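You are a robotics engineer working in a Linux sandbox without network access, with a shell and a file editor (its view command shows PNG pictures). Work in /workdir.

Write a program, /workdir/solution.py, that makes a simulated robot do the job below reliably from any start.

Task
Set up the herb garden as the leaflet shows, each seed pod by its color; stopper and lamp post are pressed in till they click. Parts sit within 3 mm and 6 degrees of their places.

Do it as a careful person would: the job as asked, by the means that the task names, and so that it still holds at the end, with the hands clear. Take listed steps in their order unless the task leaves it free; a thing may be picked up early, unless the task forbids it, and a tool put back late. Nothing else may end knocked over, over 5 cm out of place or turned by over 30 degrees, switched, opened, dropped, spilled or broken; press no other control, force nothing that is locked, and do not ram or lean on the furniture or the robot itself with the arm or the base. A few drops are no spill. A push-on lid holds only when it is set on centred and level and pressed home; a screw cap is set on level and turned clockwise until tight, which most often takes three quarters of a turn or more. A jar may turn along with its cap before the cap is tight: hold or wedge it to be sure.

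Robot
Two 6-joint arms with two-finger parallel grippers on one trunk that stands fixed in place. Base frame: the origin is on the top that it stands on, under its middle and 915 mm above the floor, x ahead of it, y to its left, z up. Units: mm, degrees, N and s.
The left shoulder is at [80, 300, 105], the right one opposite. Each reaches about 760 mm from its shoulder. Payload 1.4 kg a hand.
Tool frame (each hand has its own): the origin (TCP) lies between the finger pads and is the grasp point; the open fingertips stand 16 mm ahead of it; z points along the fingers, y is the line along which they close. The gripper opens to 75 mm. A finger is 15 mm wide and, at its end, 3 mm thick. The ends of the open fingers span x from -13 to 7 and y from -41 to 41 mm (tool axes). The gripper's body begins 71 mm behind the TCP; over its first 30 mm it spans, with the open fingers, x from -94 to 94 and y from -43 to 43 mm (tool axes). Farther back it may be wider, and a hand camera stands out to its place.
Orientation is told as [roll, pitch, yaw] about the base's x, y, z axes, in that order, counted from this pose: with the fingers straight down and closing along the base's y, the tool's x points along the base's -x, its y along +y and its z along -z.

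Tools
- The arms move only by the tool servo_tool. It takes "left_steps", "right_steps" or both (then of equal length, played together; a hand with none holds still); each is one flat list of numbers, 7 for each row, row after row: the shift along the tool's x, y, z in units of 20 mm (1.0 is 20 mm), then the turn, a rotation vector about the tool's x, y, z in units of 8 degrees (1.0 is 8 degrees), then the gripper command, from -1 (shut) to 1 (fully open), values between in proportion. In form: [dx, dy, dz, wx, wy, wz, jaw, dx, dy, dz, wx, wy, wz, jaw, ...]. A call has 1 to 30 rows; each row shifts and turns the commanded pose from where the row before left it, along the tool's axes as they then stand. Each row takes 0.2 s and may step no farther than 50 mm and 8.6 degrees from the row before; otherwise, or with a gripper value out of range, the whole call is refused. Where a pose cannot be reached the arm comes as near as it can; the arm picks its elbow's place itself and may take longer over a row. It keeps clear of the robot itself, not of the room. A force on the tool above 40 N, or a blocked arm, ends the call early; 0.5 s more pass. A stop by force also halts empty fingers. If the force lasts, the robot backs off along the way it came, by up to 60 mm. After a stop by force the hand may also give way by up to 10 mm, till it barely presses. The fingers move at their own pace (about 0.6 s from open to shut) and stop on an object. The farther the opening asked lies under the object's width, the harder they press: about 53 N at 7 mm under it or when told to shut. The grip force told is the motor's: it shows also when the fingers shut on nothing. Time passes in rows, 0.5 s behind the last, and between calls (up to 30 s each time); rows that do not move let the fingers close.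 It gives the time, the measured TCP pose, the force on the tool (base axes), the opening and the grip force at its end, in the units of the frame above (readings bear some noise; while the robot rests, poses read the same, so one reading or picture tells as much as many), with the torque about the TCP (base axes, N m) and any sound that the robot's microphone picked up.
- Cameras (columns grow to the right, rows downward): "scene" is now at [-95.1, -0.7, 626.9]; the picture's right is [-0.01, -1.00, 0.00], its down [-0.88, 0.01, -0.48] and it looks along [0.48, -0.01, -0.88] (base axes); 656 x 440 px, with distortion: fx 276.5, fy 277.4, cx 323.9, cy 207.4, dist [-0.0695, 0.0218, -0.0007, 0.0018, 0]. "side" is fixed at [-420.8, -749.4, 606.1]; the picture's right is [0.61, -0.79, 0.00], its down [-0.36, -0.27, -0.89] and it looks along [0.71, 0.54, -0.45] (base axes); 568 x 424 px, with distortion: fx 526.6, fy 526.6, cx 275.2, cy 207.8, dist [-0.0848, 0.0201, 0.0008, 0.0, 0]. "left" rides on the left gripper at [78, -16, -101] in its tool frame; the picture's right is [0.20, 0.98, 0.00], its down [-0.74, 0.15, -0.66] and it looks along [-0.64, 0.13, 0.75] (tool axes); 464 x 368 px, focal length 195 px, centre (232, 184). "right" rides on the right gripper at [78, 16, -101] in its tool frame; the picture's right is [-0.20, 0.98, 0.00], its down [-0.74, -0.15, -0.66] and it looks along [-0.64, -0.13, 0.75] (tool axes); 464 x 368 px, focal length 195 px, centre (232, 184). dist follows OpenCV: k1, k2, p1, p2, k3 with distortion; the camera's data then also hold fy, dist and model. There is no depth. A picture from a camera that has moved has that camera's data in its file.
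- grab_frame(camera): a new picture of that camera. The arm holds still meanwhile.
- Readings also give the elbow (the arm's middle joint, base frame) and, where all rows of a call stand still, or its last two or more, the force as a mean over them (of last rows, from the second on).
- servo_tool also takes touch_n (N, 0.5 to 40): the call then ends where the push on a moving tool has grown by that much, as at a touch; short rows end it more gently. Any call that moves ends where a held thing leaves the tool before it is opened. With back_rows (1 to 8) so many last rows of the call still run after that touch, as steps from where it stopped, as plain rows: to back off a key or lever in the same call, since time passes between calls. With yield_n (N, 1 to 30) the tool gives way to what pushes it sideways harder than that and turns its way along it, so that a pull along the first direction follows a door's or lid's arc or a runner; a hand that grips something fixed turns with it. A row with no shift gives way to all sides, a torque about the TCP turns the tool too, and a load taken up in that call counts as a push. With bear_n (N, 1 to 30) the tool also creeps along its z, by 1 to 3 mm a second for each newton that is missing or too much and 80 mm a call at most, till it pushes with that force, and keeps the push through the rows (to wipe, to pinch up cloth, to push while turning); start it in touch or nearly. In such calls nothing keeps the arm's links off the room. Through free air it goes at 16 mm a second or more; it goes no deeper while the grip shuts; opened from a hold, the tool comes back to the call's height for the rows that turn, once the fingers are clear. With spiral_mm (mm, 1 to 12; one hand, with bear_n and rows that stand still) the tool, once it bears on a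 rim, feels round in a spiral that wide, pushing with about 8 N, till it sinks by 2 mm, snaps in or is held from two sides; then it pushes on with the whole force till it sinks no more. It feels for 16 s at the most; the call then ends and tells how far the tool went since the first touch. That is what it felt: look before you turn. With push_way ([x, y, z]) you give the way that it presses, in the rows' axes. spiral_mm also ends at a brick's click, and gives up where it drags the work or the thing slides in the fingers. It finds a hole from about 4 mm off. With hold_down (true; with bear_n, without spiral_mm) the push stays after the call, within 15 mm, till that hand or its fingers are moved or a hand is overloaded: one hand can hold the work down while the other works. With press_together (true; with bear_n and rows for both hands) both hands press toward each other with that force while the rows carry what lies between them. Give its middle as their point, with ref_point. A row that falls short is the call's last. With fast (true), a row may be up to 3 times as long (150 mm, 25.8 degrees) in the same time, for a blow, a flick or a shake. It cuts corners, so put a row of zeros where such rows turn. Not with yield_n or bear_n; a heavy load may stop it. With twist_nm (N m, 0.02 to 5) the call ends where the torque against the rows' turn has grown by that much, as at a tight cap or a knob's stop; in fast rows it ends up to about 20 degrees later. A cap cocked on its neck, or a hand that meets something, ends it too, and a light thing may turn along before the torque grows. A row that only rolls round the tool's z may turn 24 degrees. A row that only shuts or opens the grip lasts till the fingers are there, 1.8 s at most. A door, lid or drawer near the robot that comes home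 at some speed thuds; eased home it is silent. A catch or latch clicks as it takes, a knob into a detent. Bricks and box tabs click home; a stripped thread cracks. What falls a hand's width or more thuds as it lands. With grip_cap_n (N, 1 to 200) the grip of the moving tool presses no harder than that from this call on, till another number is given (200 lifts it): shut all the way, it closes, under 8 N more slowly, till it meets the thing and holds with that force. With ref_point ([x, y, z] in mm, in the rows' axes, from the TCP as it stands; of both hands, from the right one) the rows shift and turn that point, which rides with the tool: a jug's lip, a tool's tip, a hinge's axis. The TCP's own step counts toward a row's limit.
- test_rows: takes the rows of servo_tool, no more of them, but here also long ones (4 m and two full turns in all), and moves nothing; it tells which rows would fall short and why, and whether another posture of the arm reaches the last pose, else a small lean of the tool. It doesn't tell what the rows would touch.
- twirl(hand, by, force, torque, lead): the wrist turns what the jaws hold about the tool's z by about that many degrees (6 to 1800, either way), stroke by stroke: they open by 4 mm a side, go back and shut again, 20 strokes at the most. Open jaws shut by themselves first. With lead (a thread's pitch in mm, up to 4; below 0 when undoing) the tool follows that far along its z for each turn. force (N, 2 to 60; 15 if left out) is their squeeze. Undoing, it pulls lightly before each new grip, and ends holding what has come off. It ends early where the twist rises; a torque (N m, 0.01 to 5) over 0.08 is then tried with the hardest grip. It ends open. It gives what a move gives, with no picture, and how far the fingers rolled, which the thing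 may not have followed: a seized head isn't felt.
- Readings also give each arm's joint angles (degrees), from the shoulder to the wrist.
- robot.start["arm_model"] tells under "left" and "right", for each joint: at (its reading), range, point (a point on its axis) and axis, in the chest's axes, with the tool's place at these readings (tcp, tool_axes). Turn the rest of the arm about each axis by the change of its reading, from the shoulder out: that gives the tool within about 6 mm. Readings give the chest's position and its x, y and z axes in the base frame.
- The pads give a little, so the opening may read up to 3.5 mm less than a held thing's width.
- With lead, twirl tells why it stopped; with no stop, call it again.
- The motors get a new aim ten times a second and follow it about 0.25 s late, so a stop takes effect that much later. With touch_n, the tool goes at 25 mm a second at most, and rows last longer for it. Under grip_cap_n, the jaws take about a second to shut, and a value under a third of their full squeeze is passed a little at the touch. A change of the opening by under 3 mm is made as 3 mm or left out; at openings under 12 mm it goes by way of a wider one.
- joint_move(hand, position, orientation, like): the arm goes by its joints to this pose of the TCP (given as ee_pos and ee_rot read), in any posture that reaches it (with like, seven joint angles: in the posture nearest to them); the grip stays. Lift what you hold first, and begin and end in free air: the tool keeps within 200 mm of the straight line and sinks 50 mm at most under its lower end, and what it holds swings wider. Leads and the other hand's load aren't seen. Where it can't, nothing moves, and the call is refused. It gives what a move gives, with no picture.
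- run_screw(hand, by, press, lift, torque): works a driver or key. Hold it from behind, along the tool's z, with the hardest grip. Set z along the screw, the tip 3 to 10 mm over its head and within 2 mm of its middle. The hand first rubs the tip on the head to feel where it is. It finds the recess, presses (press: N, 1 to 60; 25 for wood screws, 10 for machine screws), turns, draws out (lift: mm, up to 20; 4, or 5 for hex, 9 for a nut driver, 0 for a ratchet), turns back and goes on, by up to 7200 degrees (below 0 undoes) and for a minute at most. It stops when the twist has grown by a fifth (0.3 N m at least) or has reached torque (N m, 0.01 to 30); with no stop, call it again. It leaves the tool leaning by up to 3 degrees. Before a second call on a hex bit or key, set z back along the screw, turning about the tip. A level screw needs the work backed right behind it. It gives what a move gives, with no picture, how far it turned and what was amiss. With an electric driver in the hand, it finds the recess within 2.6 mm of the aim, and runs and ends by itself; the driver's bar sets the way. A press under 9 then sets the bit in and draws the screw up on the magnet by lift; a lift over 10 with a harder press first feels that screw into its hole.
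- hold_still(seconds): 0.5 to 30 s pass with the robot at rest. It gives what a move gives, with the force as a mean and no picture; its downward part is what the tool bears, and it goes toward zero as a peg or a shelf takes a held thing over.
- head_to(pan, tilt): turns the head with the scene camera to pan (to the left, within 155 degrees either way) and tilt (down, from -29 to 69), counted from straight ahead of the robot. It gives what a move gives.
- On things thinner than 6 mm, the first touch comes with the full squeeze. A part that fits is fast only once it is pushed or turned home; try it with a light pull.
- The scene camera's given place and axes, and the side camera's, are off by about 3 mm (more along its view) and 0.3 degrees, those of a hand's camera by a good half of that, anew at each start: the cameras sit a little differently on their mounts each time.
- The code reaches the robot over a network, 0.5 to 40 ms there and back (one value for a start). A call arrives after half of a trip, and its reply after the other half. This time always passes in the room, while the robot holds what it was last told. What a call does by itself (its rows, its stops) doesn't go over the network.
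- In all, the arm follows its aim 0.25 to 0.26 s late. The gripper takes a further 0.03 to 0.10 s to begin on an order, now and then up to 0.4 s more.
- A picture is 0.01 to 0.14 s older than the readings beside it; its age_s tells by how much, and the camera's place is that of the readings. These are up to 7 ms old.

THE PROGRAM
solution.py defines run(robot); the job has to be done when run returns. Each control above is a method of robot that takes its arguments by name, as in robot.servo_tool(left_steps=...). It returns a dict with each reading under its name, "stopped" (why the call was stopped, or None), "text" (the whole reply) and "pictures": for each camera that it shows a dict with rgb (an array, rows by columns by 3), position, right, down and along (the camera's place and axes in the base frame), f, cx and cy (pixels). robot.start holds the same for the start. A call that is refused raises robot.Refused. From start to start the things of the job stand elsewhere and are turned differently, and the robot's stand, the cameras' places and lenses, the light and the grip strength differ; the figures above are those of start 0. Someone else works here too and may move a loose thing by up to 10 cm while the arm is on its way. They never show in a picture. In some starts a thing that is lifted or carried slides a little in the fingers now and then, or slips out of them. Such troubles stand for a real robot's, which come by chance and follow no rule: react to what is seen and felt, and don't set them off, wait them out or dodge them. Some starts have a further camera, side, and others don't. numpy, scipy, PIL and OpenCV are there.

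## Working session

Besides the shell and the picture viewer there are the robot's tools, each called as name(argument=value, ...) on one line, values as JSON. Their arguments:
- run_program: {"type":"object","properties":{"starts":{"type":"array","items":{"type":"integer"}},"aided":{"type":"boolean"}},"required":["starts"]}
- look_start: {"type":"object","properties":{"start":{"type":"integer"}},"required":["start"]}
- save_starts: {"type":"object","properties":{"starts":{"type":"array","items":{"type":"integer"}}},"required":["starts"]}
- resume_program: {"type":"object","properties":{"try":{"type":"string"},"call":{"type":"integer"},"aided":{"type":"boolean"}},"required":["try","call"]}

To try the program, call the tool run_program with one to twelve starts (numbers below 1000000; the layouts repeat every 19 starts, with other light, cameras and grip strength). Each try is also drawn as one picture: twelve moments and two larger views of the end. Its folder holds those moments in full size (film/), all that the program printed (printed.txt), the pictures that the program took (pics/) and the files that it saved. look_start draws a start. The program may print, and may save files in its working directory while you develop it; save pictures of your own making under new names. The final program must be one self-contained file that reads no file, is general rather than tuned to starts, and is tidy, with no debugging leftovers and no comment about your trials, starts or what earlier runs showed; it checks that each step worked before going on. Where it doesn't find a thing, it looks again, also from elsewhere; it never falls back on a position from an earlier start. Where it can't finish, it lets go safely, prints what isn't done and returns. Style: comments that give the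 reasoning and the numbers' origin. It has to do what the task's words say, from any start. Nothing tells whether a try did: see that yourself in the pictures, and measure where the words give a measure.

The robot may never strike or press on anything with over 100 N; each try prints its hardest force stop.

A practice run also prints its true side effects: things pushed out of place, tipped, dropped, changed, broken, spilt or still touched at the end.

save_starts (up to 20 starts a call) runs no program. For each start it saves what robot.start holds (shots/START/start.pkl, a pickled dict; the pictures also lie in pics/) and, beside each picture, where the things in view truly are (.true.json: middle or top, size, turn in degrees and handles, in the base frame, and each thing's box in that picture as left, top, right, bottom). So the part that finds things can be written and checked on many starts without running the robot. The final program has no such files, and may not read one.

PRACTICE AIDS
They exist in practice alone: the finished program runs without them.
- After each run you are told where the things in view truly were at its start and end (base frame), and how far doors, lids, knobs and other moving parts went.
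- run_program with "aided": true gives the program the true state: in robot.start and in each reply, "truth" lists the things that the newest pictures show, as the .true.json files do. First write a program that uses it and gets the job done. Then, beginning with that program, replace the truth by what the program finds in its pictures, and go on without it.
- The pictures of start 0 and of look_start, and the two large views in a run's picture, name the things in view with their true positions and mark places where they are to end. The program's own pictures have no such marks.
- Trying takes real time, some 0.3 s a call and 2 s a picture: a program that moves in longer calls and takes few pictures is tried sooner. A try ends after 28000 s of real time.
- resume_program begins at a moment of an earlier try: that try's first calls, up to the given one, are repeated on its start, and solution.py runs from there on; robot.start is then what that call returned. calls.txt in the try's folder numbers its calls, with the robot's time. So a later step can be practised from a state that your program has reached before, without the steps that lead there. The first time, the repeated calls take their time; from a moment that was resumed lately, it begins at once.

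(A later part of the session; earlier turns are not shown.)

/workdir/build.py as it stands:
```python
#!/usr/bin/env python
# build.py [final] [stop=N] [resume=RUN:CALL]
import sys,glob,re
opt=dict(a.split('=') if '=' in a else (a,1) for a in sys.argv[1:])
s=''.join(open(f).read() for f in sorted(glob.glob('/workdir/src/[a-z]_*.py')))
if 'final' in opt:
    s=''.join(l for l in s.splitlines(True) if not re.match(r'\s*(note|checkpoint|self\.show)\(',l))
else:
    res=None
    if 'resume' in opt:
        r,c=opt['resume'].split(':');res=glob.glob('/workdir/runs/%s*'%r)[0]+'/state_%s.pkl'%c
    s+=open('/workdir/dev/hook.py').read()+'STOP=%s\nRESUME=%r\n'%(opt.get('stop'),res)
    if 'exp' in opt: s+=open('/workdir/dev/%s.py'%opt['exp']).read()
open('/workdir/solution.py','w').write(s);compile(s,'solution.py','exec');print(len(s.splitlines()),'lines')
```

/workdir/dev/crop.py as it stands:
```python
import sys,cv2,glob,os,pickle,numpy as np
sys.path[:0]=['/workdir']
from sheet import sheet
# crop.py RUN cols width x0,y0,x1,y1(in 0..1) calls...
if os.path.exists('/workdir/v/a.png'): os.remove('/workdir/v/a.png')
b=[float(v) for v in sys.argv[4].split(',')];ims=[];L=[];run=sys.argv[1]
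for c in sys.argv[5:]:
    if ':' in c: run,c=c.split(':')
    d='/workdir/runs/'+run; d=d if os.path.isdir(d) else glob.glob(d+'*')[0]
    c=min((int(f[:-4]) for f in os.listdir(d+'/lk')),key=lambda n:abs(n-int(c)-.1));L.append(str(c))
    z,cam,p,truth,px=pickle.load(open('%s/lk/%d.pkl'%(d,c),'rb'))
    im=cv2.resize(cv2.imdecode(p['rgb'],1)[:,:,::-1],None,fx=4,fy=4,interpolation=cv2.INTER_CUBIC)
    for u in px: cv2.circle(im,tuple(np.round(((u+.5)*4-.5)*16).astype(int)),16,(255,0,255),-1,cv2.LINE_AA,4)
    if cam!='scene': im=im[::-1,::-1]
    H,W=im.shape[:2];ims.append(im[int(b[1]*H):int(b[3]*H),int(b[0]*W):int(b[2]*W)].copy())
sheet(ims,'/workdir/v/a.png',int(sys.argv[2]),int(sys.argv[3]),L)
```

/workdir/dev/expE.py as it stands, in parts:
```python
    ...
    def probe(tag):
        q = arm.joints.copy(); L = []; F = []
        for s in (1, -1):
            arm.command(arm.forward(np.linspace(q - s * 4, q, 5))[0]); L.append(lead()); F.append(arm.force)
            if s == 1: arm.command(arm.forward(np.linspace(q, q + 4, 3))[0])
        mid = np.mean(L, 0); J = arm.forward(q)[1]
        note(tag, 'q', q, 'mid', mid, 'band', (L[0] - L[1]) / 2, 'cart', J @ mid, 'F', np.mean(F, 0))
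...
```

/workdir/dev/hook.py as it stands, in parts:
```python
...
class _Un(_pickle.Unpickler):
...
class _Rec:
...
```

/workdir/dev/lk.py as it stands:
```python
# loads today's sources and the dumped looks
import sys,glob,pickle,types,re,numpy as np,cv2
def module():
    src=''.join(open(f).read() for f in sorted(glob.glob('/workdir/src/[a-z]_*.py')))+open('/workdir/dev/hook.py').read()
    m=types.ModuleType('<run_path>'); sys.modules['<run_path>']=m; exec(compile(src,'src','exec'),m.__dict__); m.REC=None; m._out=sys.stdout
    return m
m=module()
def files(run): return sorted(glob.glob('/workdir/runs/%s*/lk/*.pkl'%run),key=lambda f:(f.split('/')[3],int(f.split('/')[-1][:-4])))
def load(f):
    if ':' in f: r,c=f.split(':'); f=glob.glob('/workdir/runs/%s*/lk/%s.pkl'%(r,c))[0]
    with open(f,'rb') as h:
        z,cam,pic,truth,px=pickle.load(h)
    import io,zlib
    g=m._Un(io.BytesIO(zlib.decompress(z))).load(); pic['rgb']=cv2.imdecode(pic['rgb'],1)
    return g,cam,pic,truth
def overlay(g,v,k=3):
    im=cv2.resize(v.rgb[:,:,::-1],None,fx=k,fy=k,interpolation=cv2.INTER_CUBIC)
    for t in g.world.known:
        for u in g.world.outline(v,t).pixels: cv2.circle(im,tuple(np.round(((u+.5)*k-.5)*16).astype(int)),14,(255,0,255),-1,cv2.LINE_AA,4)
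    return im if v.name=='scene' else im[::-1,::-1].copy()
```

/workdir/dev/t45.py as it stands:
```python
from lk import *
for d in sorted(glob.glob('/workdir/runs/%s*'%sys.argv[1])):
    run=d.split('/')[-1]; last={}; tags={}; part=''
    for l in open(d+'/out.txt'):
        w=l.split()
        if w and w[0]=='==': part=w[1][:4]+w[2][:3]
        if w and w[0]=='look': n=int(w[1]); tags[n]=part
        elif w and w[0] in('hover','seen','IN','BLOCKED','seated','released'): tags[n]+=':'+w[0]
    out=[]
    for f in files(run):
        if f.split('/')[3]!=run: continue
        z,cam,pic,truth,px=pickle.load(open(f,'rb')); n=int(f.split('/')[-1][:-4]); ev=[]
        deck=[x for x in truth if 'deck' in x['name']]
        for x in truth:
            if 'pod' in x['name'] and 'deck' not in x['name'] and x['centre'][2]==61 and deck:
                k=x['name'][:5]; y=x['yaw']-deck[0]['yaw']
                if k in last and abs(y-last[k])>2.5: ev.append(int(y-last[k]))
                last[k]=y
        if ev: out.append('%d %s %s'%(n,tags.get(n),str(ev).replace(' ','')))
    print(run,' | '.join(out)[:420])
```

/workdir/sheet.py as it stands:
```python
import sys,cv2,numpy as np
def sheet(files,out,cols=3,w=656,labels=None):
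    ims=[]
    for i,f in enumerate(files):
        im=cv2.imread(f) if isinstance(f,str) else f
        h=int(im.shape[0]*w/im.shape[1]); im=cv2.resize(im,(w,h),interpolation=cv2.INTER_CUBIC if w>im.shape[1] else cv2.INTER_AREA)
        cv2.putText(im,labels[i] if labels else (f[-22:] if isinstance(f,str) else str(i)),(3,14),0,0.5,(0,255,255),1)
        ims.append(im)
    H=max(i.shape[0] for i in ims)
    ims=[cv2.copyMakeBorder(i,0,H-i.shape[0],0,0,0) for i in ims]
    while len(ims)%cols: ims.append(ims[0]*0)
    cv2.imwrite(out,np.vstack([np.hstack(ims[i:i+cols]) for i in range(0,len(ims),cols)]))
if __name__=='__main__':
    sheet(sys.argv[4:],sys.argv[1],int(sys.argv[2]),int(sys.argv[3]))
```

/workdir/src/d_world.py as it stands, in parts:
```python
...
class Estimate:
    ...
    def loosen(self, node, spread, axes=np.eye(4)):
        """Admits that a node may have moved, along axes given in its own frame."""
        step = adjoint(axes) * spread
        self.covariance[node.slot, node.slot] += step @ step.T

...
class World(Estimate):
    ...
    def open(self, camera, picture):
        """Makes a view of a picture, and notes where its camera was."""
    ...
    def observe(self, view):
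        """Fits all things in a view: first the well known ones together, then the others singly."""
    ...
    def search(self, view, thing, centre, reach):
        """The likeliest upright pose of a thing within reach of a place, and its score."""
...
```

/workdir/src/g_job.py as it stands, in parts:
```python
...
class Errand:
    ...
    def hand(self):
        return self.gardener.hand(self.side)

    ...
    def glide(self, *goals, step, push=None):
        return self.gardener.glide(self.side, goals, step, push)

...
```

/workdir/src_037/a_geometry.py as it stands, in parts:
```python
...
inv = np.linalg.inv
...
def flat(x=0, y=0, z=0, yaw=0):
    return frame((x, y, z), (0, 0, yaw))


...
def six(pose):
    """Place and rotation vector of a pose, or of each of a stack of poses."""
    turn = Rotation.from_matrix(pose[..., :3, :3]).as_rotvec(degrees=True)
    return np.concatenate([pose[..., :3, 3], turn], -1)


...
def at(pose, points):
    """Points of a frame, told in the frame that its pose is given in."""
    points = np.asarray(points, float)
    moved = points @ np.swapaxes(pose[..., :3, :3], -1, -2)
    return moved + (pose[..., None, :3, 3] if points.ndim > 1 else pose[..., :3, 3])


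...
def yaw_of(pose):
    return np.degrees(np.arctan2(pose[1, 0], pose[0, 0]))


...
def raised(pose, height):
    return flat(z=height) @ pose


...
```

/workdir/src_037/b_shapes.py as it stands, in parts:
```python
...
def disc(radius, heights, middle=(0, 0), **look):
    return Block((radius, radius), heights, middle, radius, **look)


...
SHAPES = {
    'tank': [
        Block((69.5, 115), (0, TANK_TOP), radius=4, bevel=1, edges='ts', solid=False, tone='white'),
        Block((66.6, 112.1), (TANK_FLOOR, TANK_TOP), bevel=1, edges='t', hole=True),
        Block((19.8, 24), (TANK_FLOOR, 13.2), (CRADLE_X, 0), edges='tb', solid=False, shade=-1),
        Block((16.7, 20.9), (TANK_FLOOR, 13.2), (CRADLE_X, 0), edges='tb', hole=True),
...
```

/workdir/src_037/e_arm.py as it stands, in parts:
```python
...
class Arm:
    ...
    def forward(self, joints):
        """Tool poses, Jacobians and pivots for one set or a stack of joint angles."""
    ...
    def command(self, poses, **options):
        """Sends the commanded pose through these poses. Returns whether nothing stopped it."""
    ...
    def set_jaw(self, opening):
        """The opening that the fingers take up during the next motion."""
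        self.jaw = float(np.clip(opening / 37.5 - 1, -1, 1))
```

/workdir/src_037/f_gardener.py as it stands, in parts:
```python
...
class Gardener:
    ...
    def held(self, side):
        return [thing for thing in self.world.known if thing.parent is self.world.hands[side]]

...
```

```bash
cd /workdir; sed -n '/== dome blue/,/TROUBLE/p' runs/038_start119/out.txt | cut -c1-170 | head -40; cd dev; python t45.py 038 2>&1 | cut -c1-250; cat t49.py
```

```text
== dome blue pod
   plan cost 0.0 lean 18 back 0 turn -15 spin 60
   travel right [ 297.6 -355.7   99.9] room 18 at 120 [-1.4 -0.3  0.4  0.5 -0.4  0.2]
   look 345 right  | all 0.67
   glide [-1.5 -0.8 -1.1  0.3 -0.3  0. ] [-0.2  0.1  2.1]
   look 347 right  | all 0.67
   glide [ 0.1  0.2 -0.9 -0.1 -0.1  0. ] [-0.2  0.6  2.2]
   width 28.6
   look 351 right  | all 0.66
   in hand [-1.   0.3  1.2 -0.  -0.1  0.2]
   glide [-0.5  0.1 -0.1 -0.  -0.4  0. ] [-0.2  0.5 -3.2]
   look 353 right dome 0.55 | all 0.65
   travel right [309.1 -24.9 139.2] room 18 at 150 [ 1.8  0.4 -0.4 -0.3  0.4  0.3]
   look 355 right dome 0.49 | all 0.63
   hover [-3.3  0.8 32.1  0.5  0.6 -0. ] [3.5 3.3 2.2] TRUE [311.0, -21.0] z109 t1 y62
   glide [ 0.6  0.3 -0.1 -0.4  0.1  0.2] [4.7 4.  1.9]
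   look 357 right dome 0.51 | all 0.63
   seen [-1.9  0.8 16.7  0.6  0.3 -0. ] [4.7 4.  1.9] TRUE [312.0, -19.0] z94 t1 y62
   glide [ 0.7 -0.5  2.2 -0.3  0.2  0.1] [3.4 2.3 2.1]
   glide [ 0.6 -0.4  0.6  0.2  0.3 -0.2] [4.4 3.3 1.8]
   glide [-0.7 -0.4 -0.3  0.1 -0.3 -0.1] [4.3 4.5 2. ]
   glide [-0.7  0.3 -0.6 -0.1 -0.2 -0. ] [-0.3 -0.3  0.6]
   look 362 right dome 0.65 | all 0.64
   hangs [-0.5  0.9 10.  -0.1 -0.1 -0. ] [-0.3 -0.3  0.6] TRUE [312.0, -18.0] z87 t0 y62
   glide [-1.5 -1.4 -0.6  0.1 -0.4  0.2] [-1.5 -0.4  0.8]
   glide [ 0.9  0.9 -0.3 -0.   0.1 -0.1] [2.3 1.7 1.6]
   look 365 right dome 0.65 | all 0.63
   hangs [-1.9  0.8  8.3  0.2  0.2 -0. ] [2.3 1.7 1.6] TRUE [312.0, -19.0] z85 t0 y62
   glide [-0.2 -0.3  0.6  0.1 -0.1 -0. ] [-3.2 -3.6 -1.8]
   look 367 right dome 0.62 | all 0.64
   hangs [-1.   0.   8.3 -0.1  0.   0. ] [-3.2 -3.6 -1.8] TRUE [312.0, -19.0] z85 t0 y62
   glide [0.7 0.1 0.4 0.  0.2 0. ] [-3.6 -4.2 -3.2]
   look 371 right  | all 0.62
   poll right upright 0.23 leaning 0.55 tilt 46
   polled [-0.  0.  0. -0.  0.  0.] [-3.6 -4.2 -3.2] TRUE [305.0, -51.0] z65 t90 y3
   travel right [ 289.9 -300.   300. ] room 18 at 0 [-4.   0.3 -1.   0.4 -0.6  0.1]
   watch cost 8.9 room 48 range 159
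   travel left [359.2  -4.5 167.2] room 18 at 0 [ 1.1  2.   0.1 -0.1  0.2 -0.1]
   look 374 left  | all 0.64
   poll left upright 0.08 leaning 0.33 tilt 19
038_start118 
038_start119 371 domeblu [23,-14,7,22]
038_start120 
038_start121 397 domepur [-5,-26,13,3]
038_start122 
038_start123 425 domeblu [-8,-18,-6] | 427 domeblu [-7,-17,4,7]
038_start124 
038_start125 
038_start126 
038_start127 441 domeyel [4]
038_start128 
038_start129 646 posttan [-4]
from lk import *
np.set_printoptions(precision=1,suppress=True,linewidth=200)
vec=lambda l:np.array(re.search(r'\[(.*?)\]',l).group(1).split(),float)
PN={'green':'basil','red':'chili','yellow':'dill','purple':'thyme','blue':'mint'}
rows=[]
for d in sorted(glob.glob('/workdir/runs/%s*'%sys.argv[1])):
    L=open(d+'/out.txt').read().split('\n'); part=None
    for i,l in enumerate(L):
        w=l.split()
        if not w: continue
        if w[0]=='==': part,col=w[1],w[2]
        if w[0]=='look': n=w[1]
        if w[0]==sys.argv[2] and part=='dome':
            g,cam,pic,truth=load(d+'/lk/%s.pkl'%n); pod=[t for t in truth if PN[col] in t['name']]
            if not pod or not g.held('right'): continue
            dome=min([t for t in truth if 'dome' in t['name']],key=lambda t:np.hypot(*(np.array(t['centre'])-pod[0]['centre'])[:2]))
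            R=m.flat(yaw=m.yaw_of(g.held('right')[0].pose))[:3,:3]; H=m.flat(yaw=m.yaw_of(g.world.hands['right'].pose)+180)[:3,:3]
            true=np.array(dome['centre'])-pod[0]['centre']-[0,0,29]; est=R@vec(l)[:3]
            rows.append((*(H.T@(est-true)),*(H.T@true),dome['tilt'],int(d.split('start')[1]),int(n)))
r=np.array(rows,float); print(len(r),'est-true (fwd,left,up): median',np.median(r[:,:3],0),'robust sd',1.48*np.median(abs(r[:,:3]-np.median(r[:,:3],0)),0),'sd',r[:,:3].std(0))
print('true lateral pct',np.percentile(np.hypot(*r[:,3:5].T),[50,75,90,97,100]))
for x in r:
    if np.hypot(*x[:2])>2 or abs(x[2])>2.5: print('visErr',x[:3],'true',x[3:6],'tilt %d start %d look %d'%tuple(x[6:]))
```

```bash
cd /workdir/dev; python - <<'E'
from lk import *
for n in (355,357,362,365,367,371,374):
    g,cam,pic,truth=load('038_start119:%d'%n)
    print(n,[(t['name'][:5],t['centre'],t['tilt'],t['yaw']) for t in truth if t['name'][:4] in('mint','herb','pod ') or 'dome' in t['name'] and t['centre'][1]>-200 and t['centre'][1]<30])
E
python t49.py 038 hangs | cut -c1-200; cd ..; python dev/crop.py 038_start119 3 520 0.25,0.2,0.75,0.8 357 362 365 367 371 374 && ls v/a.png
```

```text
355 [('herb ', [299.0, 27.0, 38.0], 0, -88.0), ('pod d', [286.0, 26.0, 78.0], 0, -88.0), ('clear', [311.0, -21.0, 123.0], 1, -28.0), ('mint ', [313.0, -18.0, 61.0], 0, -88.0)]
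357 [('herb ', [299.0, 27.0, 38.0], 0, -88.0), ('pod d', [286.0, 26.0, 78.0], 0, -88.0), ('clear', [312.0, -19.0, 108.0], 1, -28.0), ('mint ', [313.0, -18.0, 61.0], 0, -88.0)]
362 [('herb ', [299.0, 27.0, 38.0], 0, -88.0), ('pod d', [286.0, 26.0, 78.0], 0, -88.0), ('clear', [312.0, -18.0, 101.0], 0, -28.0), ('mint ', [313.0, -18.0, 61.0], 0, -88.0)]
365 [('herb ', [299.0, 27.0, 38.0], 0, -88.0), ('pod d', [286.0, 26.0, 78.0], 0, -88.0), ('clear', [312.0, -19.0, 99.0], 0, -28.0), ('mint ', [313.0, -18.0, 61.0], 0, -88.0)]
367 [('herb ', [299.0, 27.0, 38.0], 0, -88.0), ('pod d', [286.0, 26.0, 78.0], 0, -88.0), ('clear', [312.0, -19.0, 99.0], 0, -28.0), ('mint ', [313.0, -18.0, 61.0], 0, -88.0)]
371 [('herb ', [299.0, 27.0, 38.0], 0, -88.0), ('pod d', [285.0, 27.0, 78.0], 0, -88.0), ('clear', [305.0, -51.0, 86.0], 90, -87.0), ('mint ', [313.0, -16.0, 61.0], 0, -66.0)]
374 [('herb ', [299.0, 27.0, 38.0], 0, -88.0), ('pod d', [285.0, 27.0, 78.0], 0, -88.0), ('clear', [305.0, -51.0, 86.0], 90, -87.0), ('mint ', [313.0, -16.0, 61.0], 0, -66.0)]
75 est-true (fwd,left,up): median [ 0.7 -0.3 -1.4] robust sd [0.8 0.4 0.4] sd [1.7 0.5 1.2]
true lateral pct [2.2 3.4 5.1 6.2 9.4]
visErr [ 2.1  0.6 -1.2] true [ 1.3 -0.5 13. ] tilt 11 start 118 look 372
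visErr [ 4.5 -0.5 -1.9] true [-5.8  0.3 10. ] tilt 172 start 122 look 544
visErr [ 5.1 -0.5 -1.6] true [-6.2 -1.  11. ] tilt 175 start 122 look 590
visErr [ 4.6 -0.6 -1.2] true [-4.9  0.8  8. ] tilt 175 start 122 look 593
visErr [ 5.  -0.5 -1.1] true [-6.4  0.6 10. ] tilt 179 start 123 look 544
visErr [ 4.8 -0.9 -1.3] true [-5.5  1.1 11. ] tilt 174 start 123 look 591
visErr [ 3.8  0.8 -0.3] true [-5.   0.2  9. ] tilt 178 start 123 look 637
visErr [ 4.5  0.8 -0.2] true [-5.8 -0.3  8. ] tilt 178 start 123 look 641
visErr [ 3.4 -0.   0.7] true [-0.8 -0.6  3. ] tilt 174 start 123 look 687
visErr [ 2.7 -0.4  0.4] true [-2.8  0.5  9. ] tilt 171 start 123 look 690
visErr [  9.8  -2.4 -10.5] true [-9.2  1.9 16. ] tilt 123 start 128 look 435
v/a.png
```

```bash
cd /workdir/runs/038_start119; ls; grep -nE "^ *(36[4-9]|37[01])\b" calls.txt | cut -c1-260; ls pics | sed -n '150,153p'; ls film | head -20
```

```text
calls.txt
film
film.png
lk
out.txt
pics
printed.txt
solution.py
state_11.pkl
state_133.pkl
state_182.pkl
state_209.pkl
state_240.pkl
state_267.pkl
state_294.pkl
state_321.pkl
state_343.pkl
state_38.pkl
state_423.pkl
state_447.pkl
state_79.pkl
364:364 678.0 s servo_tool
365:365 678.0 s grab_frame
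366:366 680.4 s servo_tool
367:367 680.4 s grab_frame
368:368 682.5 s servo_tool
369:369 683.9 s servo_tool
370:370 686.6 s servo_tool
371:371 686.6 s grab_frame
278_right.png
280_right.json
280_right.png
282_right.json
00_0s.png
01_47s.png
02_85s.png
03_151s.png
04_219s.png
05_344s.png
06_485s.png
07_703s.png
08_828s.png
09_984s.png
10_1097s.png
11_1274s.png
```

View /workdir/v/a.png

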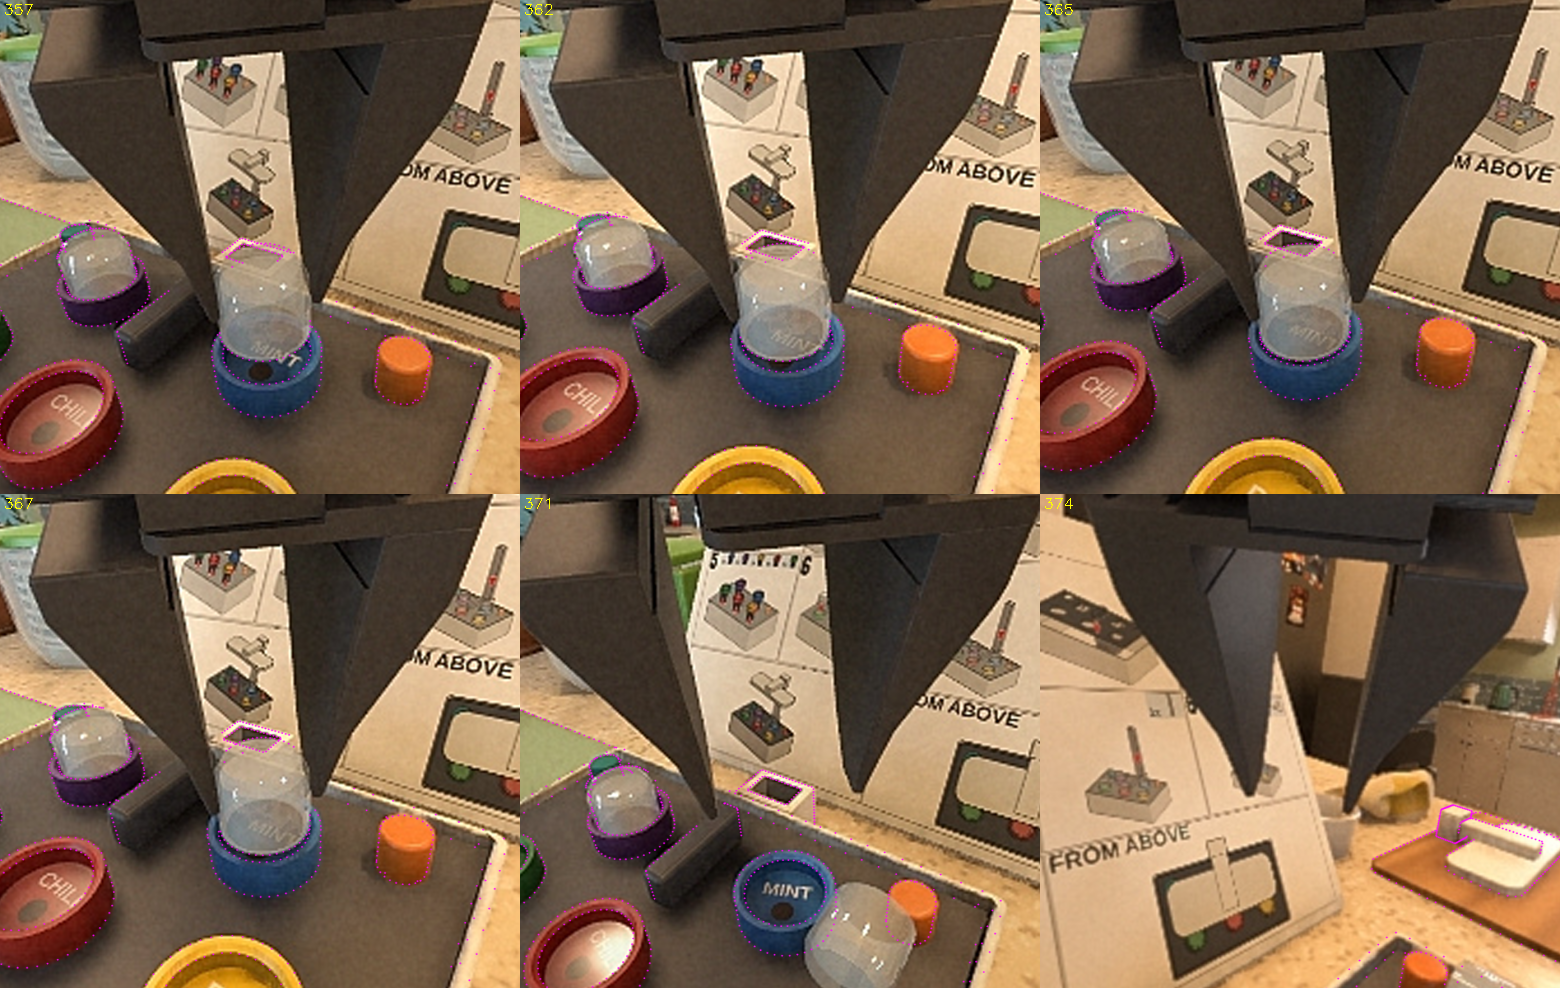

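```bash
cd /workdir; cat > dev/x10.py <<'E'

def run(robot):
    global _out, REC, T0, BASE
    import sys
    _out = sys.stdout; REC = _Rec(robot); BASE = 0
    z = _pickle.load(open('/workdir/runs/038_start119/lk/367.pkl', 'rb'))[0]
    g = _Un(_io.BytesIO(_zl.decompress(z))).load(); arm = g.arms['right']
    def tell(tag):
        t = REC.grab_frame(camera='right')['truth']
        print(tag, arm.read[:3, 3], 'w %.1f' % arm.width, [(x['name'][:4], x['centre'], x['tilt'], x['yaw']) for x in t if x['name'][:4] in ('mint', 'pod ') or 'dome' in x['name'] and -200 < x['centre'][1] < 30], [x['yaw'] for x in t if 'seed' in x['name']])
    exec(open('/workdir/dev/probe.py').read(), globals(), locals())
E
cat > dev/probe.py <<'E'
tell('start')
relaxed = arm.forward(arm.joints + arm.middle)[0]
print(six(inv(arm.aim) @ relaxed))
arm.command([relaxed]); tell('relaxed')
arm.set_jaw(42); arm.holding = 0
arm.command([relaxed]); tell('opened')
g.glide('right', [raised(g.hand('right'), 32)], 4); tell('raised')
E
python build.py exp=x10
```

```text
1849 lines
```

resume_program(try="038_start119", call=367, aided=true)

```text
start 119: the program ran to its end; ended at 686 s after 7 calls; force stops 0; side effects: none; picture: runs/039_start119/film.png
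truly, at the start (base frame, mm): herb garden tank middle [307.0, 27.0, 38.0], turned -109.0 degrees; water pump middle [378.0, 258.0, 32.0], turned -88.0 degrees; pod deck middle [260.0, 354.0, 21.0], turned -88.0 degrees; basil seed pod middle [238.0, -413.0, 33.0], turned -91.0 degrees; clear dome middle [304.0, -295.0, 23.0], turned -91.0 degrees; chili seed pod middle [236.0, -533.0, 33.0], turned -91.0 degrees; clear dome middle [303.0, -355.0, 23.0], turned -91.0 degrees; dill seed pod middle [241.0, -293.0, 33.0], turned -91.0 degrees; clear dome middle [301.0, -415.0, 23.0], turned -91.0 degrees; thyme seed pod middle [240.0, -353.0, 33.0], turned -91.0 degrees; clear dome middle [300.0, -475.0, 23.0], turned -91.0 degrees; mint seed pod middle [237.0, -473.0, 33.0], turned -91.0 degrees; clear dome middle [299.0, -534.0, 23.0], turned -91.0 degrees; orange dipstick middle [373.0, 398.0, 42.0], turned -88.0 degrees; grow lamp hood middle [409.0, -417.0, 26.0], turned -91.0 degrees; teal filler stopper middle [375.0, 333.0, 21.0], turned -88.0 degrees
truly, at the end (base frame, mm): herb garden tank middle [299.0, 27.0, 38.0], turned -88.0 degrees; water pump middle [315.0, 27.0, 31.0], turned -88.0 degrees; pod deck middle [286.0, 27.0, 78.0], turned -88.0 degrees; basil seed pod middle [254.0, 95.0, 61.0], turned -96.0 degrees; clear dome middle [309.0, 74.0, 90.0], turned -30.0 degrees; chili seed pod middle [257.0, 25.0, 61.0], turned -110.0 degrees; clear dome middle [314.0, -18.0, 90.0], turned -21.0 degrees; dill seed pod middle [259.0, -44.0, 61.0], turned -92.0 degrees; clear dome middle [301.0, -415.0, 23.0], turned -91.0 degrees; thyme seed pod middle [310.0, 73.0, 61.0], turned -82.0 degrees; clear dome middle [300.0, -475.0, 23.0], turned -91.0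 degrees; mint seed pod middle [314.0, -17.0, 61.0], turned -92.0 degrees; clear dome middle [299.0, -534.0, 23.0], turned -91.0 degrees; orange dipstick middle [333.0, -59.0, 54.0], turned -155.0 degrees; grow lamp hood middle [409.0, -417.0, 26.0], turned -91.0 degrees; teal filler stopper middle [327.0, 117.0, 76.0], turned 151.0 degrees
start [308.1 -22.3 117.7] w 28.6 [('pod ', [286.0, 26.0, 78.0], 0, -88.0), ('clea', [312.0, -19.0, 99.0], 0, -28.0), ('mint', [313.0, -18.0, 61.0], 0, -88.0)] [-88.0, -88.0, -88.0, -89.0, -88.0]
[ 4.7  1.9 -4.5 -0.7  0.2  0. ]
relaxed [307.6 -21.9 118.1] w 28.6 [('pod ', [286.0, 26.0, 78.0], 0, -88.0), ('clea', [312.0, -19.0, 99.0], 0, -28.0), ('mint', [313.0, -18.0, 61.0], 0, -88.0)] [-88.0, -88.0, -88.0, -89.0, -88.0]
opened [307.4 -22.1 118.1] w 41.6 [('pod ', [286.0, 27.0, 78.0], 0, -88.0), ('clea', [314.0, -18.0, 90.0], 0, -21.0), ('mint', [314.0, -17.0, 61.0], 0, -92.0)] [-96.0, -110.0, -92.0, -82.0, -92.0]
   glide [ 0.8  0.1 -0.1  0.   0.2  0. ] [-3.8 -4.8 -3. ]
raised [307.  -23.1 150. ] w 41.6 [('pod ', [286.0, 27.0, 78.0], 0, -88.0), ('clea', [314.0, -18.0, 90.0], 0, -21.0), ('mint', [314.0, -17.0, 61.0], 0, -92.0)] [-96.0, -110.0, -92.0, -82.0, -92.0]
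```

```bash
cd /workdir; cat > dev/probe.py <<'E'
relaxed = arm.forward(arm.joints + arm.middle)[0]
arm.command([relaxed]); tell('relaxed')
for k in range(3):
    g.glide('right', [raised(g.hand('right'), 1)], 1); tell('up')
relaxed = arm.forward(arm.joints + arm.middle)[0]
arm.command([relaxed])
arm.set_jaw(42); arm.holding = 0
arm.command([relaxed]); tell('opened')
REC.hold_still(seconds=3); tell('still')
E
python build.py exp=x10
```

```text
1849 lines
```

resume_program(try="038_start119", call=367, aided=true)

```text
start 119: the program ran to its end; ended at 691 s after 13 calls; force stops 0; side effects: none; picture: runs/040_start119/film.png
truly, at the start (base frame, mm): herb garden tank middle [307.0, 27.0, 38.0], turned -109.0 degrees; water pump middle [378.0, 258.0, 32.0], turned -88.0 degrees; pod deck middle [260.0, 354.0, 21.0], turned -88.0 degrees; basil seed pod middle [238.0, -413.0, 33.0], turned -91.0 degrees; clear dome middle [304.0, -295.0, 23.0], turned -91.0 degrees; chili seed pod middle [236.0, -533.0, 33.0], turned -91.0 degrees; clear dome middle [303.0, -355.0, 23.0], turned -91.0 degrees; dill seed pod middle [241.0, -293.0, 33.0], turned -91.0 degrees; clear dome middle [301.0, -415.0, 23.0], turned -91.0 degrees; thyme seed pod middle [240.0, -353.0, 33.0], turned -91.0 degrees; clear dome middle [300.0, -475.0, 23.0], turned -91.0 degrees; mint seed pod middle [237.0, -473.0, 33.0], turned -91.0 degrees; clear dome middle [299.0, -534.0, 23.0], turned -91.0 degrees; orange dipstick middle [373.0, 398.0, 42.0], turned -88.0 degrees; grow lamp hood middle [409.0, -417.0, 26.0], turned -91.0 degrees; teal filler stopper middle [375.0, 333.0, 21.0], turned -88.0 degrees
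truly, at the end (base frame, mm): herb garden tank middle [299.0, 27.0, 38.0], turned -88.0 degrees; pod deck middle [286.0, 26.0, 78.0], turned -88.0 degrees; basil seed pod middle [254.0, 94.0, 61.0], turned -88.0 degrees; clear dome middle [310.0, 71.0, 90.0], turned -27.0 degrees; chili seed pod middle [256.0, 24.0, 61.0], turned -88.0 degrees; clear dome middle [318.0, -12.0, 95.0], turned -33.0 degrees; dill seed pod middle [258.0, -46.0, 61.0], turned -88.0 degrees; thyme seed pod middle [310.0, 71.0, 61.0], turned -89.0 degrees; mint seed pod middle [313.0, -18.0, 61.0], turned -88.0 degrees; orange dipstick middle [333.0, -60.0, 54.0], turned -141.0 degrees; grow lamp hood middle [409.0, -417.0, 26.0], turned -91.0 degrees; teal filler stopper middle [327.0, 116.0, 76.0], turned 151.0 degrees; lamp post middle [371.0, 468.0, 104.0], turned -88.0 degrees; leaflet middle [545.0, 22.0, 133.0], turned -90.0 degrees; green parts board middle [296.0, 356.0, 17.0], turned -88.0 degrees; salad spinner lid middle [578.0, 430.0, 148.0], turned to -0.0 degrees (shut 0.0, open 100.0)
truly, parts that move: salad spinner lid turns from 0 (shut) to 100 (open) degrees: -0 at the start, -0 to -0 on the way, -0 at the end
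relaxed [307.5 -22.  118.1] w 28.6 [('pod ', [286.0, 26.0, 78.0], 0, -88.0), ('clea', [312.0, -19.0, 99.0], 0, -28.0), ('mint', [313.0, -18.0, 61.0], 0, -88.0)] [-88.0, -88.0, -88.0, -89.0, -88.0]
   glide [ 0.3 -0.   0.9  0.   0.   0. ] [-0.4 -1.  -1.8]
up [307.6 -22.1 118.2] w 28.6 [('pod ', [286.0, 26.0, 78.0], 0, -88.0), ('clea', [312.0, -19.0, 99.0], 0, -28.0), ('mint', [313.0, -18.0, 61.0], 0, -88.0)] [-88.0, -88.0, -88.0, -89.0, -88.0]
   glide [ 1.4 -0.   0.4  0.   0.3  0. ] [-1.3 -1.8 -2.8]
up [306.7 -22.9 118.4] w 28.6 [('pod ', [286.0, 26.0, 78.0], 0, -88.0), ('clea', [312.0, -20.0, 99.0], 0, -28.0), ('mint', [313.0, -18.0, 61.0], 0, -88.0)] [-88.0, -88.0, -88.0, -89.0, -88.0]
   glide [ 0.8 -0.   0.3  0.   0.2  0. ] [-1.5 -1.8 -2.6]
up [306.4 -23.5 118.9] w 28.6 [('pod ', [286.0, 26.0, 78.0], 0, -88.0), ('clea', [311.0, -21.0, 100.0], 0, -28.0), ('mint', [313.0, -18.0, 61.0], 0, -88.0)] [-88.0, -88.0, -88.0, -89.0, -88.0]
opened [306.2 -23.5 118.9] w 41.6 [('pod ', [286.0, 26.0, 78.0], 0, -88.0), ('clea', [318.0, -12.0, 95.0], 48, -33.0), ('mint', [313.0, -18.0, 61.0], 0, -88.0)] [-88.0, -88.0, -88.0, -89.0, -88.0]
still [306.2 -23.5 118.9] w 41.6 [('pod ', [286.0, 26.0, 78.0], 0, -88.0), ('clea', [318.0, -12.0, 95.0], 48, -33.0), ('mint', [313.0, -18.0, 61.0], 0, -88.0)] [-88.0, -88.0, -88.0, -89.0, -88.0]
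```

```bash
cd /workdir; cat dev/t48.py; python dev/t48.py 035 | cut -c1-200 | head -70; cd dev; python t45.py 035 | cut -c1-260; python t45.py 034 | cut -c1-260; cat x7.py 2>/dev/null | head -40
```

```text
import sys,glob,re
for d in sorted(glob.glob('/workdir/runs/%s*'%sys.argv[1])):
    out=[];var='';on=False;pend=False
    for l in open(d+'/out.txt'):
        w=l.split()
        if not w: continue
        if w[0]=='==' and w[1]=='dome': on=True; out.append('\n   '+w[2][:3]+':')
        if w[0]=='==' and w[1]=='post': on=False
        if not on: continue
        if w[0]=='variant': var=w[1]; pend=True
        t=re.search(r'z(\d+) t(\d+)',l); v=re.findall(r'-?\d+\.?\d*',l.split(']')[0])
        if w[0] in('hangs','BLOCKED'): h='%s%s(%s,%s,%s|%s)'%(var,w[0][0],v[0],v[1],v[2],t and 'z%st%s'%t.groups()); out.append(h) if w[0]=='BLOCKED' else None
        if w[0] in('released','UNSEEN') and pend: out.append(h+'->'+(t and 'z%st%s'%t.groups() or '?')); pend=False
    print(d.split('/')[-1],' '.join(out)[:900])
035_start100 
   pur: Bh(-0.4,-0.4,2.9|z78t7)->z76t0 
   blu: BB(0.3,0.6,3.6|z81t1) Bh(-1.3,-0.5,0.4|z78t0)->z76t0 
   gre: Ah(-1.3,-0.1,9.|z87t1)->z76t0 Ah(-1.4,-0.5,9.1|z86t2)->z76t0
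035_start101 
   pur: BB(-1.,-0.1,3.6|z81t1) BB(-0.7,0.5,2.7|z80t1) BB(-0.7,0.7,2.4|z80t1) BB(-4.4,-1.9,5.2|z84t0) BB(0.,0.1,1.1|z79t0) BB(-0.3,0.3,4.9|z82t2) BB(-0.6,1.3,2.|z80t0) Bh(-0.7,-0.5,5.2|z82t1)->z76t0 
   blu: Ah(-1.1,-0.3,7.2|z84t1)->z76t0 Ah(-0.6,0.8,9.8|z84t9)->z76t0 Ah(0.4,0.8,8.6|z83t9)->z76t0
035_start102 
   pur: Ah(0.5,-0.1,9.6|z95t2)->z76t0
035_start103 
   pur: Ah(-0.7,0.2,7.3|z85t0)->z76t0 Ah(-1.,-0.3,9.1|z87t1)->z76t0 Ah(-0.5,0.,9.1|z86t2)->z76t0 Ah(-0.3,-0.2,8.7|z89t4)->z72t65
035_start104 
   pur: BB(-1.4,0.4,0.6|z78t2) Bh(-0.3,0.3,4.8|z83t2)->z76t0 Bh(-0.6,0.1,3.5|z81t5)->z76t0 
   blu: Ah(0.4,-0.,10.2|z88t0)->z76t0 Ah(0.2,0.5,7.5|z85t1)->z76t0 Ah(-1.3,0.5,6.8|z76t6)->z76t0 Ah(-0.7,-0.9,6.7|z83t4)->z76t0 Ah(0.5,-0.7,7.|z84t1)->z76t0
035_start105 
   pur: BB(-0.2,0.6,4.5|z82t1) Bh(-1.3,0.2,3.6|z81t1)->z76t0
035_start106 
   pur: Ah(0.5,-0.1,9.7|z87t2)->z76t0 Ah(-0.9,0.1,10.5|z88t0)->z76t0
035_start107 
   pur: BB(0.2,0.2,4.7|z82t1) Bh(-0.2,-0.,2.7|z80t2)->z76t0 
   blu: Ah(-0.5,0.1,8.7|z86t0)->z76t0 Ah(0.,-0.4,8.7|z85t1)->z76t0 Ah(-0.,0.8,8.7|z85t1)->z76t0 Ah(-0.1,1.3,8.2|z85t2)->z76t0 Ah(-1.,-0.7,8.9|z86t1)->z76t0
035_start108 
   pur: Bh(0.,0.5,5.4|z84t1)->z76t0 BB(-1.4,0.8,2.4|z85t1) Bh(-0.3,0.5,4.5|z81t1)->z76t0
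035_start3 
   pur: BB(-3.,0.1,-1.9|z77t5) BB(-1.,0.4,3.3|z80t4) BB(-0.4,-0.2,3.5|z81t1) BB(0.4,-0.2,1.3|z78t4) BB(-1.4,-0.6,1.2|z77t2) BB(-1.,-0.1,0.9|z79t0) BB(0.3,0.2,2.1|z80t1) BB(0.3,0.5,2.|z79t1) Bh(-1.4,0.
   blu: Ah(-0.7,0.1,9.3|z86t1)->z76t0
035_start44 
   pur: Bh(-0.7,-0.5,4.7|z83t0)->z76t0 Bh(-0.3,0.,1.5|z79t1)->z76t0 
   blu: Ah(-1.,0.3,9.4|z87t0)->z76t0
035_start45 
   pur: BB(-0.4,-0.1,4.4|z82t0) BB(-0.4,-0.2,4.3|z82t1) BB(1.5,0.3,3.9|z86t0) BB(-1.8,2.1,4.8|z81t8) BB(-1.3,-0.3,4.1|z81t1) BB(-3.5,0.6,6.7|z84t1) BB(-2.2,-0.4,5.3|z83t0) BB(-0.6,0.7,3.2|z80t2) BB(0.
035_start100 325 domepur [-26,46,-38,-4,-11] | 352 domeblu [52,13,-4,5] | 364 domeblu [-8,-7]
035_start101 309 domepur [-4] | 515 domeblu [-6,5]
035_start102 
035_start103 
035_start104 
035_start105 
035_start106 
035_start107 
035_start108 339 domepur [-3] | 341 domepur [3]
035_start3 336 domepur [5] | 349 domepur [5]
035_start44 
035_start45 341 domepur [9,7,20,-4,31] | 357 domepur [-3] | 493 domepur [17,-8,-6,22] | 494 domepur:BLOCKED [30,-20,4,-9] | 498 domepur [12,9,5,-4,8] | 581 domepur [-5] | 607 domepur [9] | 672 domepur [-3] | 682 domepur [7]
034_start14 330 domeblu:IN [-6] | 353 domegre:BLOCKED [29,-3]
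034_start20 406 domered:IN [27] | 616 posttan [-8,-4] | 658 hoodpos [-4]
034_start21 
034_start3 316 domeblu:IN [-6] | 321 domeblu:released [8] | 396 domeyel:BLOCKED [-3,11,-6] | 399 domeyel:hover [12] | 455 hoodpos [-3,4,-8] | 483 hoodpos [-3,-5,-3]
034_start4 291 domepur:IN [-15,-23,11,-14,10] | 474 hoodpos [-3]
034_start40 
034_start43 419 domeyel:IN [5] | 472 hoodpos [6,-4,-6,5,8] | 500 hoodpos [-4] | 505 hoodpos [4,-13]
034_start44 296 domepur:IN [-23,11,11,-23] | 298 domepur:seated [13,-3,-40,6,14]
034_start45 354 domegre:IN [3] | 381 domered:IN [-3,22,17,6] | 387 domered [6,-10,11,-7]
034_start47 312 domeblu:IN [-11,24,-32,6,14] | 314 domeblu:seated [4] | 468 hoodpos [-3]
034_start53 477 domeyel:IN [-7]
034_start8 321 domepur:IN [-10,-5,-17,24] | 323 domepur:seated [-4,-7] | 422 domeyel:IN [-5,-25] | 482 hoodpos [13,5] | 511 hoodpos [-6,-5]

_dangle = Errand.dangle
def dangle(self):
    g = self.gardener
    if (int(abs(REC.start['left_ee_pos'][0] * 10 + REC.start['right_ee_pos'][1] * 10)) + len(g.done)) % 2 and not hasattr(self, 'tried'):
        self.tried = True; step = self.step
        note('   variant A')
        self.glide(self.over(step.entry + 10), step=3)
        self.look()
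        self.show('seen')
        for height in (5, 3.5, 2, 1.5, 1.5, 1.5):
            self.glide(self.over(step.entry + height), step=1.5)
            if height < 3 and length(self.offset[:2]) < 1:
                break
        ok = self.look(self.part)
        self.show('hangs')
        return ok and length(self.offset[:2]) < 1.6
    note('   variant B')
    return _dangle(self)
Errand.dangle = dangle

_enter = Errand.enter
def _posttruth(e):
    note('   POST', [(x['name'][:12], x['centre'], x['yaw'], x['tilt']) for x in REC.truth if 'post' in x['name'] or 'tank' in x['name']], 'hand', six(inv(e.seat) @ e.hand), 'q', e.arm.joints, 'w', e.arm.width)
def enter(self):
    ok = _enter(self)
    if self.part.name == 'post' and BASE:
        g = self.gardener
        g.robot.head_to(pan=150, tilt=0); g.robot.grab_frame(camera='scene')
        self.look(); self.show('looked'); _posttruth(self)
        if not ok:
            for name, turn in (('yaw+', (0, 0, 4)), ('yaw-', (0, 0, -4)), ('x+', (2.5, 0, 0)), ('x-', (-2.5, 0, 0)), ('y+', (0, 2.5, 0)), ('y-', (0, -2.5, 0)), ('0', (0, 0, 0))):
                z = self.offset[2]
                self.glide(self.seat @ frame((0, 0, z - 2), turn) @ inv(self.part.local), step=1, push=self.force(0, 4))
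                self.look(); self.show(name); _posttruth(self)
                if self.offset[2] < 27: return True
    return ok
Errand.enter = enter
def FIX(g):
    global STOP
```

```bash
cd /workdir; for s in 118 125; do echo "== $s"; sed -n '/== post/,$p' runs/038_start$s/out.txt | grep -vE "^   (glide|travel|watch|wiggled|down|touch|slid|righted)" | cut -c1-150 | head -34; done; sed -n '/== yellow/,$p' runs/038_start120/out.txt | cut -c1-260 | sed -n 9,32p
```

```text
== 118
== post tank
   plan cost 1.3 lean 30 back 0 turn 0 spin 0
   look 433 left  | all 0.48
   look 435 left  | all 0.49
   width 23.2
   look 439 left  | all 0.45
   in hand [-0.  -1.1 -0.6 -0.5 -0.1 -0.1]
   provoke slip
!! TROUBLE it slipped (provoked)
   look 447 left  | all 0.00
   spot post 0.20 [406.6 469.8   9.    0.    0.   25.7]
   look 450 scene  | all 0.66
   spot post 0.46 [374.4 464.6   9.    0.    0.  -38.3]
   plan cost 2.8 lean 30 back 0 turn 0 spin 0
   look 453 left  | all 0.49
   look 455 left  | all 0.46
   width 26.8
   look 459 left  | all 0.42
   in hand [ 0.7  0.3 -0.4 -0.1 -0.3  0. ]
   look 461 left post 0.40 | all 0.44
   look 464 right  | all 0.47
   look 465 left post 0.41 | all 0.51
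   hover [ 2.6  0.4 64.8 -4.5 -8.2 -0.8] [ 3.6 -3.8  3. ] 
   look 467 right  | all 0.49
   look 468 left post 0.43 | all 0.52
   seen [ 3.2 -2.2 51.5 -4.8 -8.6  0.1] [ 3.8 -3.3  2.8] 
   sunk [-1.6 -0.5 40.   0.3  0.3 -0. ] [-3.8  4.6  0.1] 
   BLOCKED [-1.6 -0.5 40.   0.3  0.3 -0. ] [-3.8  4.6  0.1] 
   look 481 right post 0.39 | all 0.46
   look 482 left post 0.42 | all 0.52
   hover [ 5.7 -2.5 65.2 -4.8 -9.7 -0.5] [ 4.  -4.2  2.9] 
      weigh post -0.02 -> 0.07
   look 484 right post 0.37 | all 0.42
   look 485 left post 0.39 | all 0.50
== 125
== post tank
   plan cost 1.2 lean 30 back 0 turn 0 spin 0
   look 450 left  | all 0.48
   look 452 left  | all 0.48
   width 23.3
   look 458 left  | all 0.46
   in hand [-0.5  1.1  0.7  0.4  0.3 -0. ]
   provoke slip
!! TROUBLE it slipped (provoked)
   look 466 left  | all 0.00
   spot post 0.29 [400.5 476.6   0.    0.    0.   19.9]
   look 469 scene  | all 0.63
   spot post 0.36 [355.  448.3   9.    0.    0.  -44.4]
   plan cost 3.3 lean 30 back 0 turn 0 spin 0
   look 472 left  | all 0.53
   look 474 left  | all 0.50
   width 26.6
   look 478 left  | all 0.46
   in hand [-0.4 -0.7 -1.4 -0.5  0.1  0.1]
   look 480 left post 0.44 | all 0.47
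   look 483 right post 0.42 | all 0.48
   look 484 left post 0.47 | all 0.57
   hover [-2.8 -4.2 65.9 -4.  -9.1  0.2] [ 4.2 -3.3  2.9] 
   look 486 right post 0.30 | all 0.46
   look 487 left post 0.42 | all 0.55
   seen [-3.5 -8.1 51.2 -5.4 -8.3 -0.3] [ 2.8 -4.5  2.9] 
   sunk [-1.  -0.3 42.2 -0.3 -0.5 -0.1] [-3.8  4.6 -0. ] 
   BLOCKED [-1.  -0.3 42.2 -0.3 -0.5 -0.1] [-3.8  4.6 -0. ] 
   look 501 right post 0.36 | all 0.50
   look 502 left post 0.43 | all 0.54
   hover [  7.3  -4.3  65.4  -5.1 -10.2   0.4] [ 3.6 -2.8  3.2] 
   look 504 right post 0.37 | all 0.50
   look 505 left post 0.42 | all 0.52
   seen [ 3.6 -2.  52.5 -5.1 -8.9  0.1] [ 3.2 -4.1  3.2] 
   look 279 right  | all 0.61
   in hand [-0.2  0.4 -0.5  0.2 -0.2 -0.1]
   glide [-0.8 -0.4 -1.3  0.4 -0.4 -0.1] [-0.3  0.6 -3.2]
   provoke slip
!! TROUBLE it slipped (provoked)
   glide [-1.3 -0.9 -0.4  0.1 -0.1 -0.1] [-0.4  0.1 -3. ]
   look 287 right  | all 0.60
   spot yellow pod 0.08 [ 272.4 -415.5    9.     0.     0.     0. ]
   travel right [ 359.3 -317.4  300. ] room 18 at 120 [-1.5  0.1  0.1 -0.  -0.1  0.2]
   look 291 scene  | all 0.68
   spot yellow pod 0.47 [ 106.7 -240.3    0.     0.     0.     0. ]
   plan cost 2.5 lean 14 back 0 turn 0 spin 0
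      text: right hand out of reach, approached as far as the arm can: row 29 (row 29: the arm would meet the robot's body; short by 6.0 mm and 1.0 degrees)
   travel right [ 103.1 -242.6  108.9] room 18 at 120 [-33.3  -0.1 -28.6  -1.1  -1.1   6.7]
!! TROUBLE the arm was stopped on its way
   glide [-6.7  5.2 -1.5 -6.9 -8.7 -0.5] [ 1.4 -1.3 -2.5]
   plan cost 2.5 lean 14 back 0 turn 0 spin 0
      text: right hand out of reach, approached as far as the arm can: row 4 (row 4: the arm would meet the robot's body; short by 16.0 mm and 3.0 degrees)
   travel right [ 103.1 -242.6  108.9] room 18 at 120 [-28.6   1.7 -35.   -5.2  -5.2   3.8]
!! TROUBLE the arm was stopped on its way
   glide [-0.8 -0.2 -0.6 -6.7 -1.8  0.6] [ 1.1 -1.3 -2.4]
   plan cost 2.5 lean 14 back 0 turn 0 spin 0
      text: right hand out of reach, approached as far as the arm can: row 4 (row 4: the arm would meet the robot's body; short by 13.0 mm and 3.0 degrees)
   travel right [ 103.1 -242.6  108.9] room 18 at 120 [-21.3   3.2 -37.7  -8.6  -4.    2.2]
```

```bash
cd /workdir/dev; cat > t60.py <<'E'
# vision error of a hanging dome for several shapes
from lk import *
np.set_printoptions(precision=2,suppress=True,linewidth=200)
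m.note=lambda *a:None
PN={'green':'basil','red':'chili','yellow':'dill','purple':'thyme','blue':'mint'}
C=[]
for d in sorted(sum((glob.glob('/workdir/runs/%s*'%r) for r in sys.argv[1:]),[])):
    part=None
    for l in open(d+'/out.txt'):
        w=l.split()
        if not w: continue
        if w[0]=='==': part,col=w[1],w[2]
        if w[0]=='look': n=w[1]
        if w[0]=='hangs' and part=='dome' and re.search(r' t[0-3] ',l): C.append((d+'/lk/%s.pkl'%n,col))
print(len(C))
for name,shape,loose in (('as logged',None,0),('r15',(15,28.3,10,18),1.5),('r14.8',(14.8,28.3,10,18),1.5),('r15 h28',(15,28,10,18),1.5),('r15 b9',(15,28,9,18),1.5)):
    if shape: m.SHAPES['dome'][:]=[m.disc(shape[0],(0,shape[1]),bevel=shape[2],edges='t',tone='glass'),m.disc(shape[0],(0,shape[3]),edges='bs',tone='glass')]
    rows=[]
    for f,col in C[::2]:
        g,cam,pic,truth=load(f); W=g.world; pod=[t for t in truth if PN[col] in t['name']]; D=g.held('right')[0]
        if not pod: continue
        dome=min([t for t in truth if 'dome' in t['name']],key=lambda t:np.hypot(*(np.array(t['centre'])-pod[0]['centre'])[:2]))
        W.loosen(D,np.array([1,0,1,0,1,0])*loose,m.inv(D.local)); v=W.open(cam,pic); W.observe(v)
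        H=m.flat(yaw=m.yaw_of(W.hands['right'].pose)+180)[:3,:3]
        true=np.array(dome['centre'])-pod[0]['centre']-[0,0,29]; est=m.at(D.pose,(0,0,14.))-m.at(W[col+' pod'].pose,(0,0,54.))
        rows.append((*H.T@(est-true),v.fits[D][0]))
    r=np.array(rows); print(name,len(r),'mean',r.mean(0),'sd',r.std(0),flush=True)
E
time python t60.py 037 038
cd ..; python - <<'E'
import glob,collections,numpy as np
W=collections.defaultdict(list)
for d in glob.glob('runs/03[04578]*'):
    for l in open(d+'/out.txt'):
        w=l.split()
        if w and w[0]=='==': part=w[2] if w[2]=='pod' and w[1]!='dome' else w[1]
        if w and w[0]=='width': W[part].append(float(w[1]))
for k,v in W.items(): print(k,len(v),np.percentile(v,[0,2,10,50,90,98,100]).round(1))
E
```

```text
180
as logged 90 mean [ 0.41 -0.27 -1.46  0.58] sd [0.61 0.39 0.45 0.08]
r15 90 mean [ 0.4  -0.27 -1.46  0.58] sd [0.68 0.39 0.48 0.08]
r14.8 90 mean [ 0.08 -0.26 -1.24  0.59] sd [0.68 0.4  0.47 0.08]
r15 h28 90 mean [ 0.17 -0.26 -1.16  0.58] sd [0.67 0.39 0.47 0.08]
r15 b9 90 mean [ 0.51 -0.27 -1.64  0.58] sd [0.74 0.4  0.48 0.08]
pump 68 [39.2 39.2 39.4 39.5 39.6 39.6 39.6]
deck 123 [ 8.6  8.6  8.7 11.4 11.6 11.7 11.8]
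dipstick 61 [14.8 14.8 14.9 15.5 15.7 15.8 15.8]
stopper 65 [12.2 12.2 12.4 13.  13.3 13.4 13.4]
pod 295 [36.7 36.9 37.  37.1 37.4 37.5 37.8]
dome 315 [ 0.   0.  28.4 28.7 29.1 29.4 32. ]
post 41 [23.  23.  23.1 23.3 23.5 26.6 26.8]
hood 48 [29.4 29.4 29.4 29.5 29.6 29.7 29.7]
real	6m58.307s
user	11m0.405s
sys	0m5.499s
```

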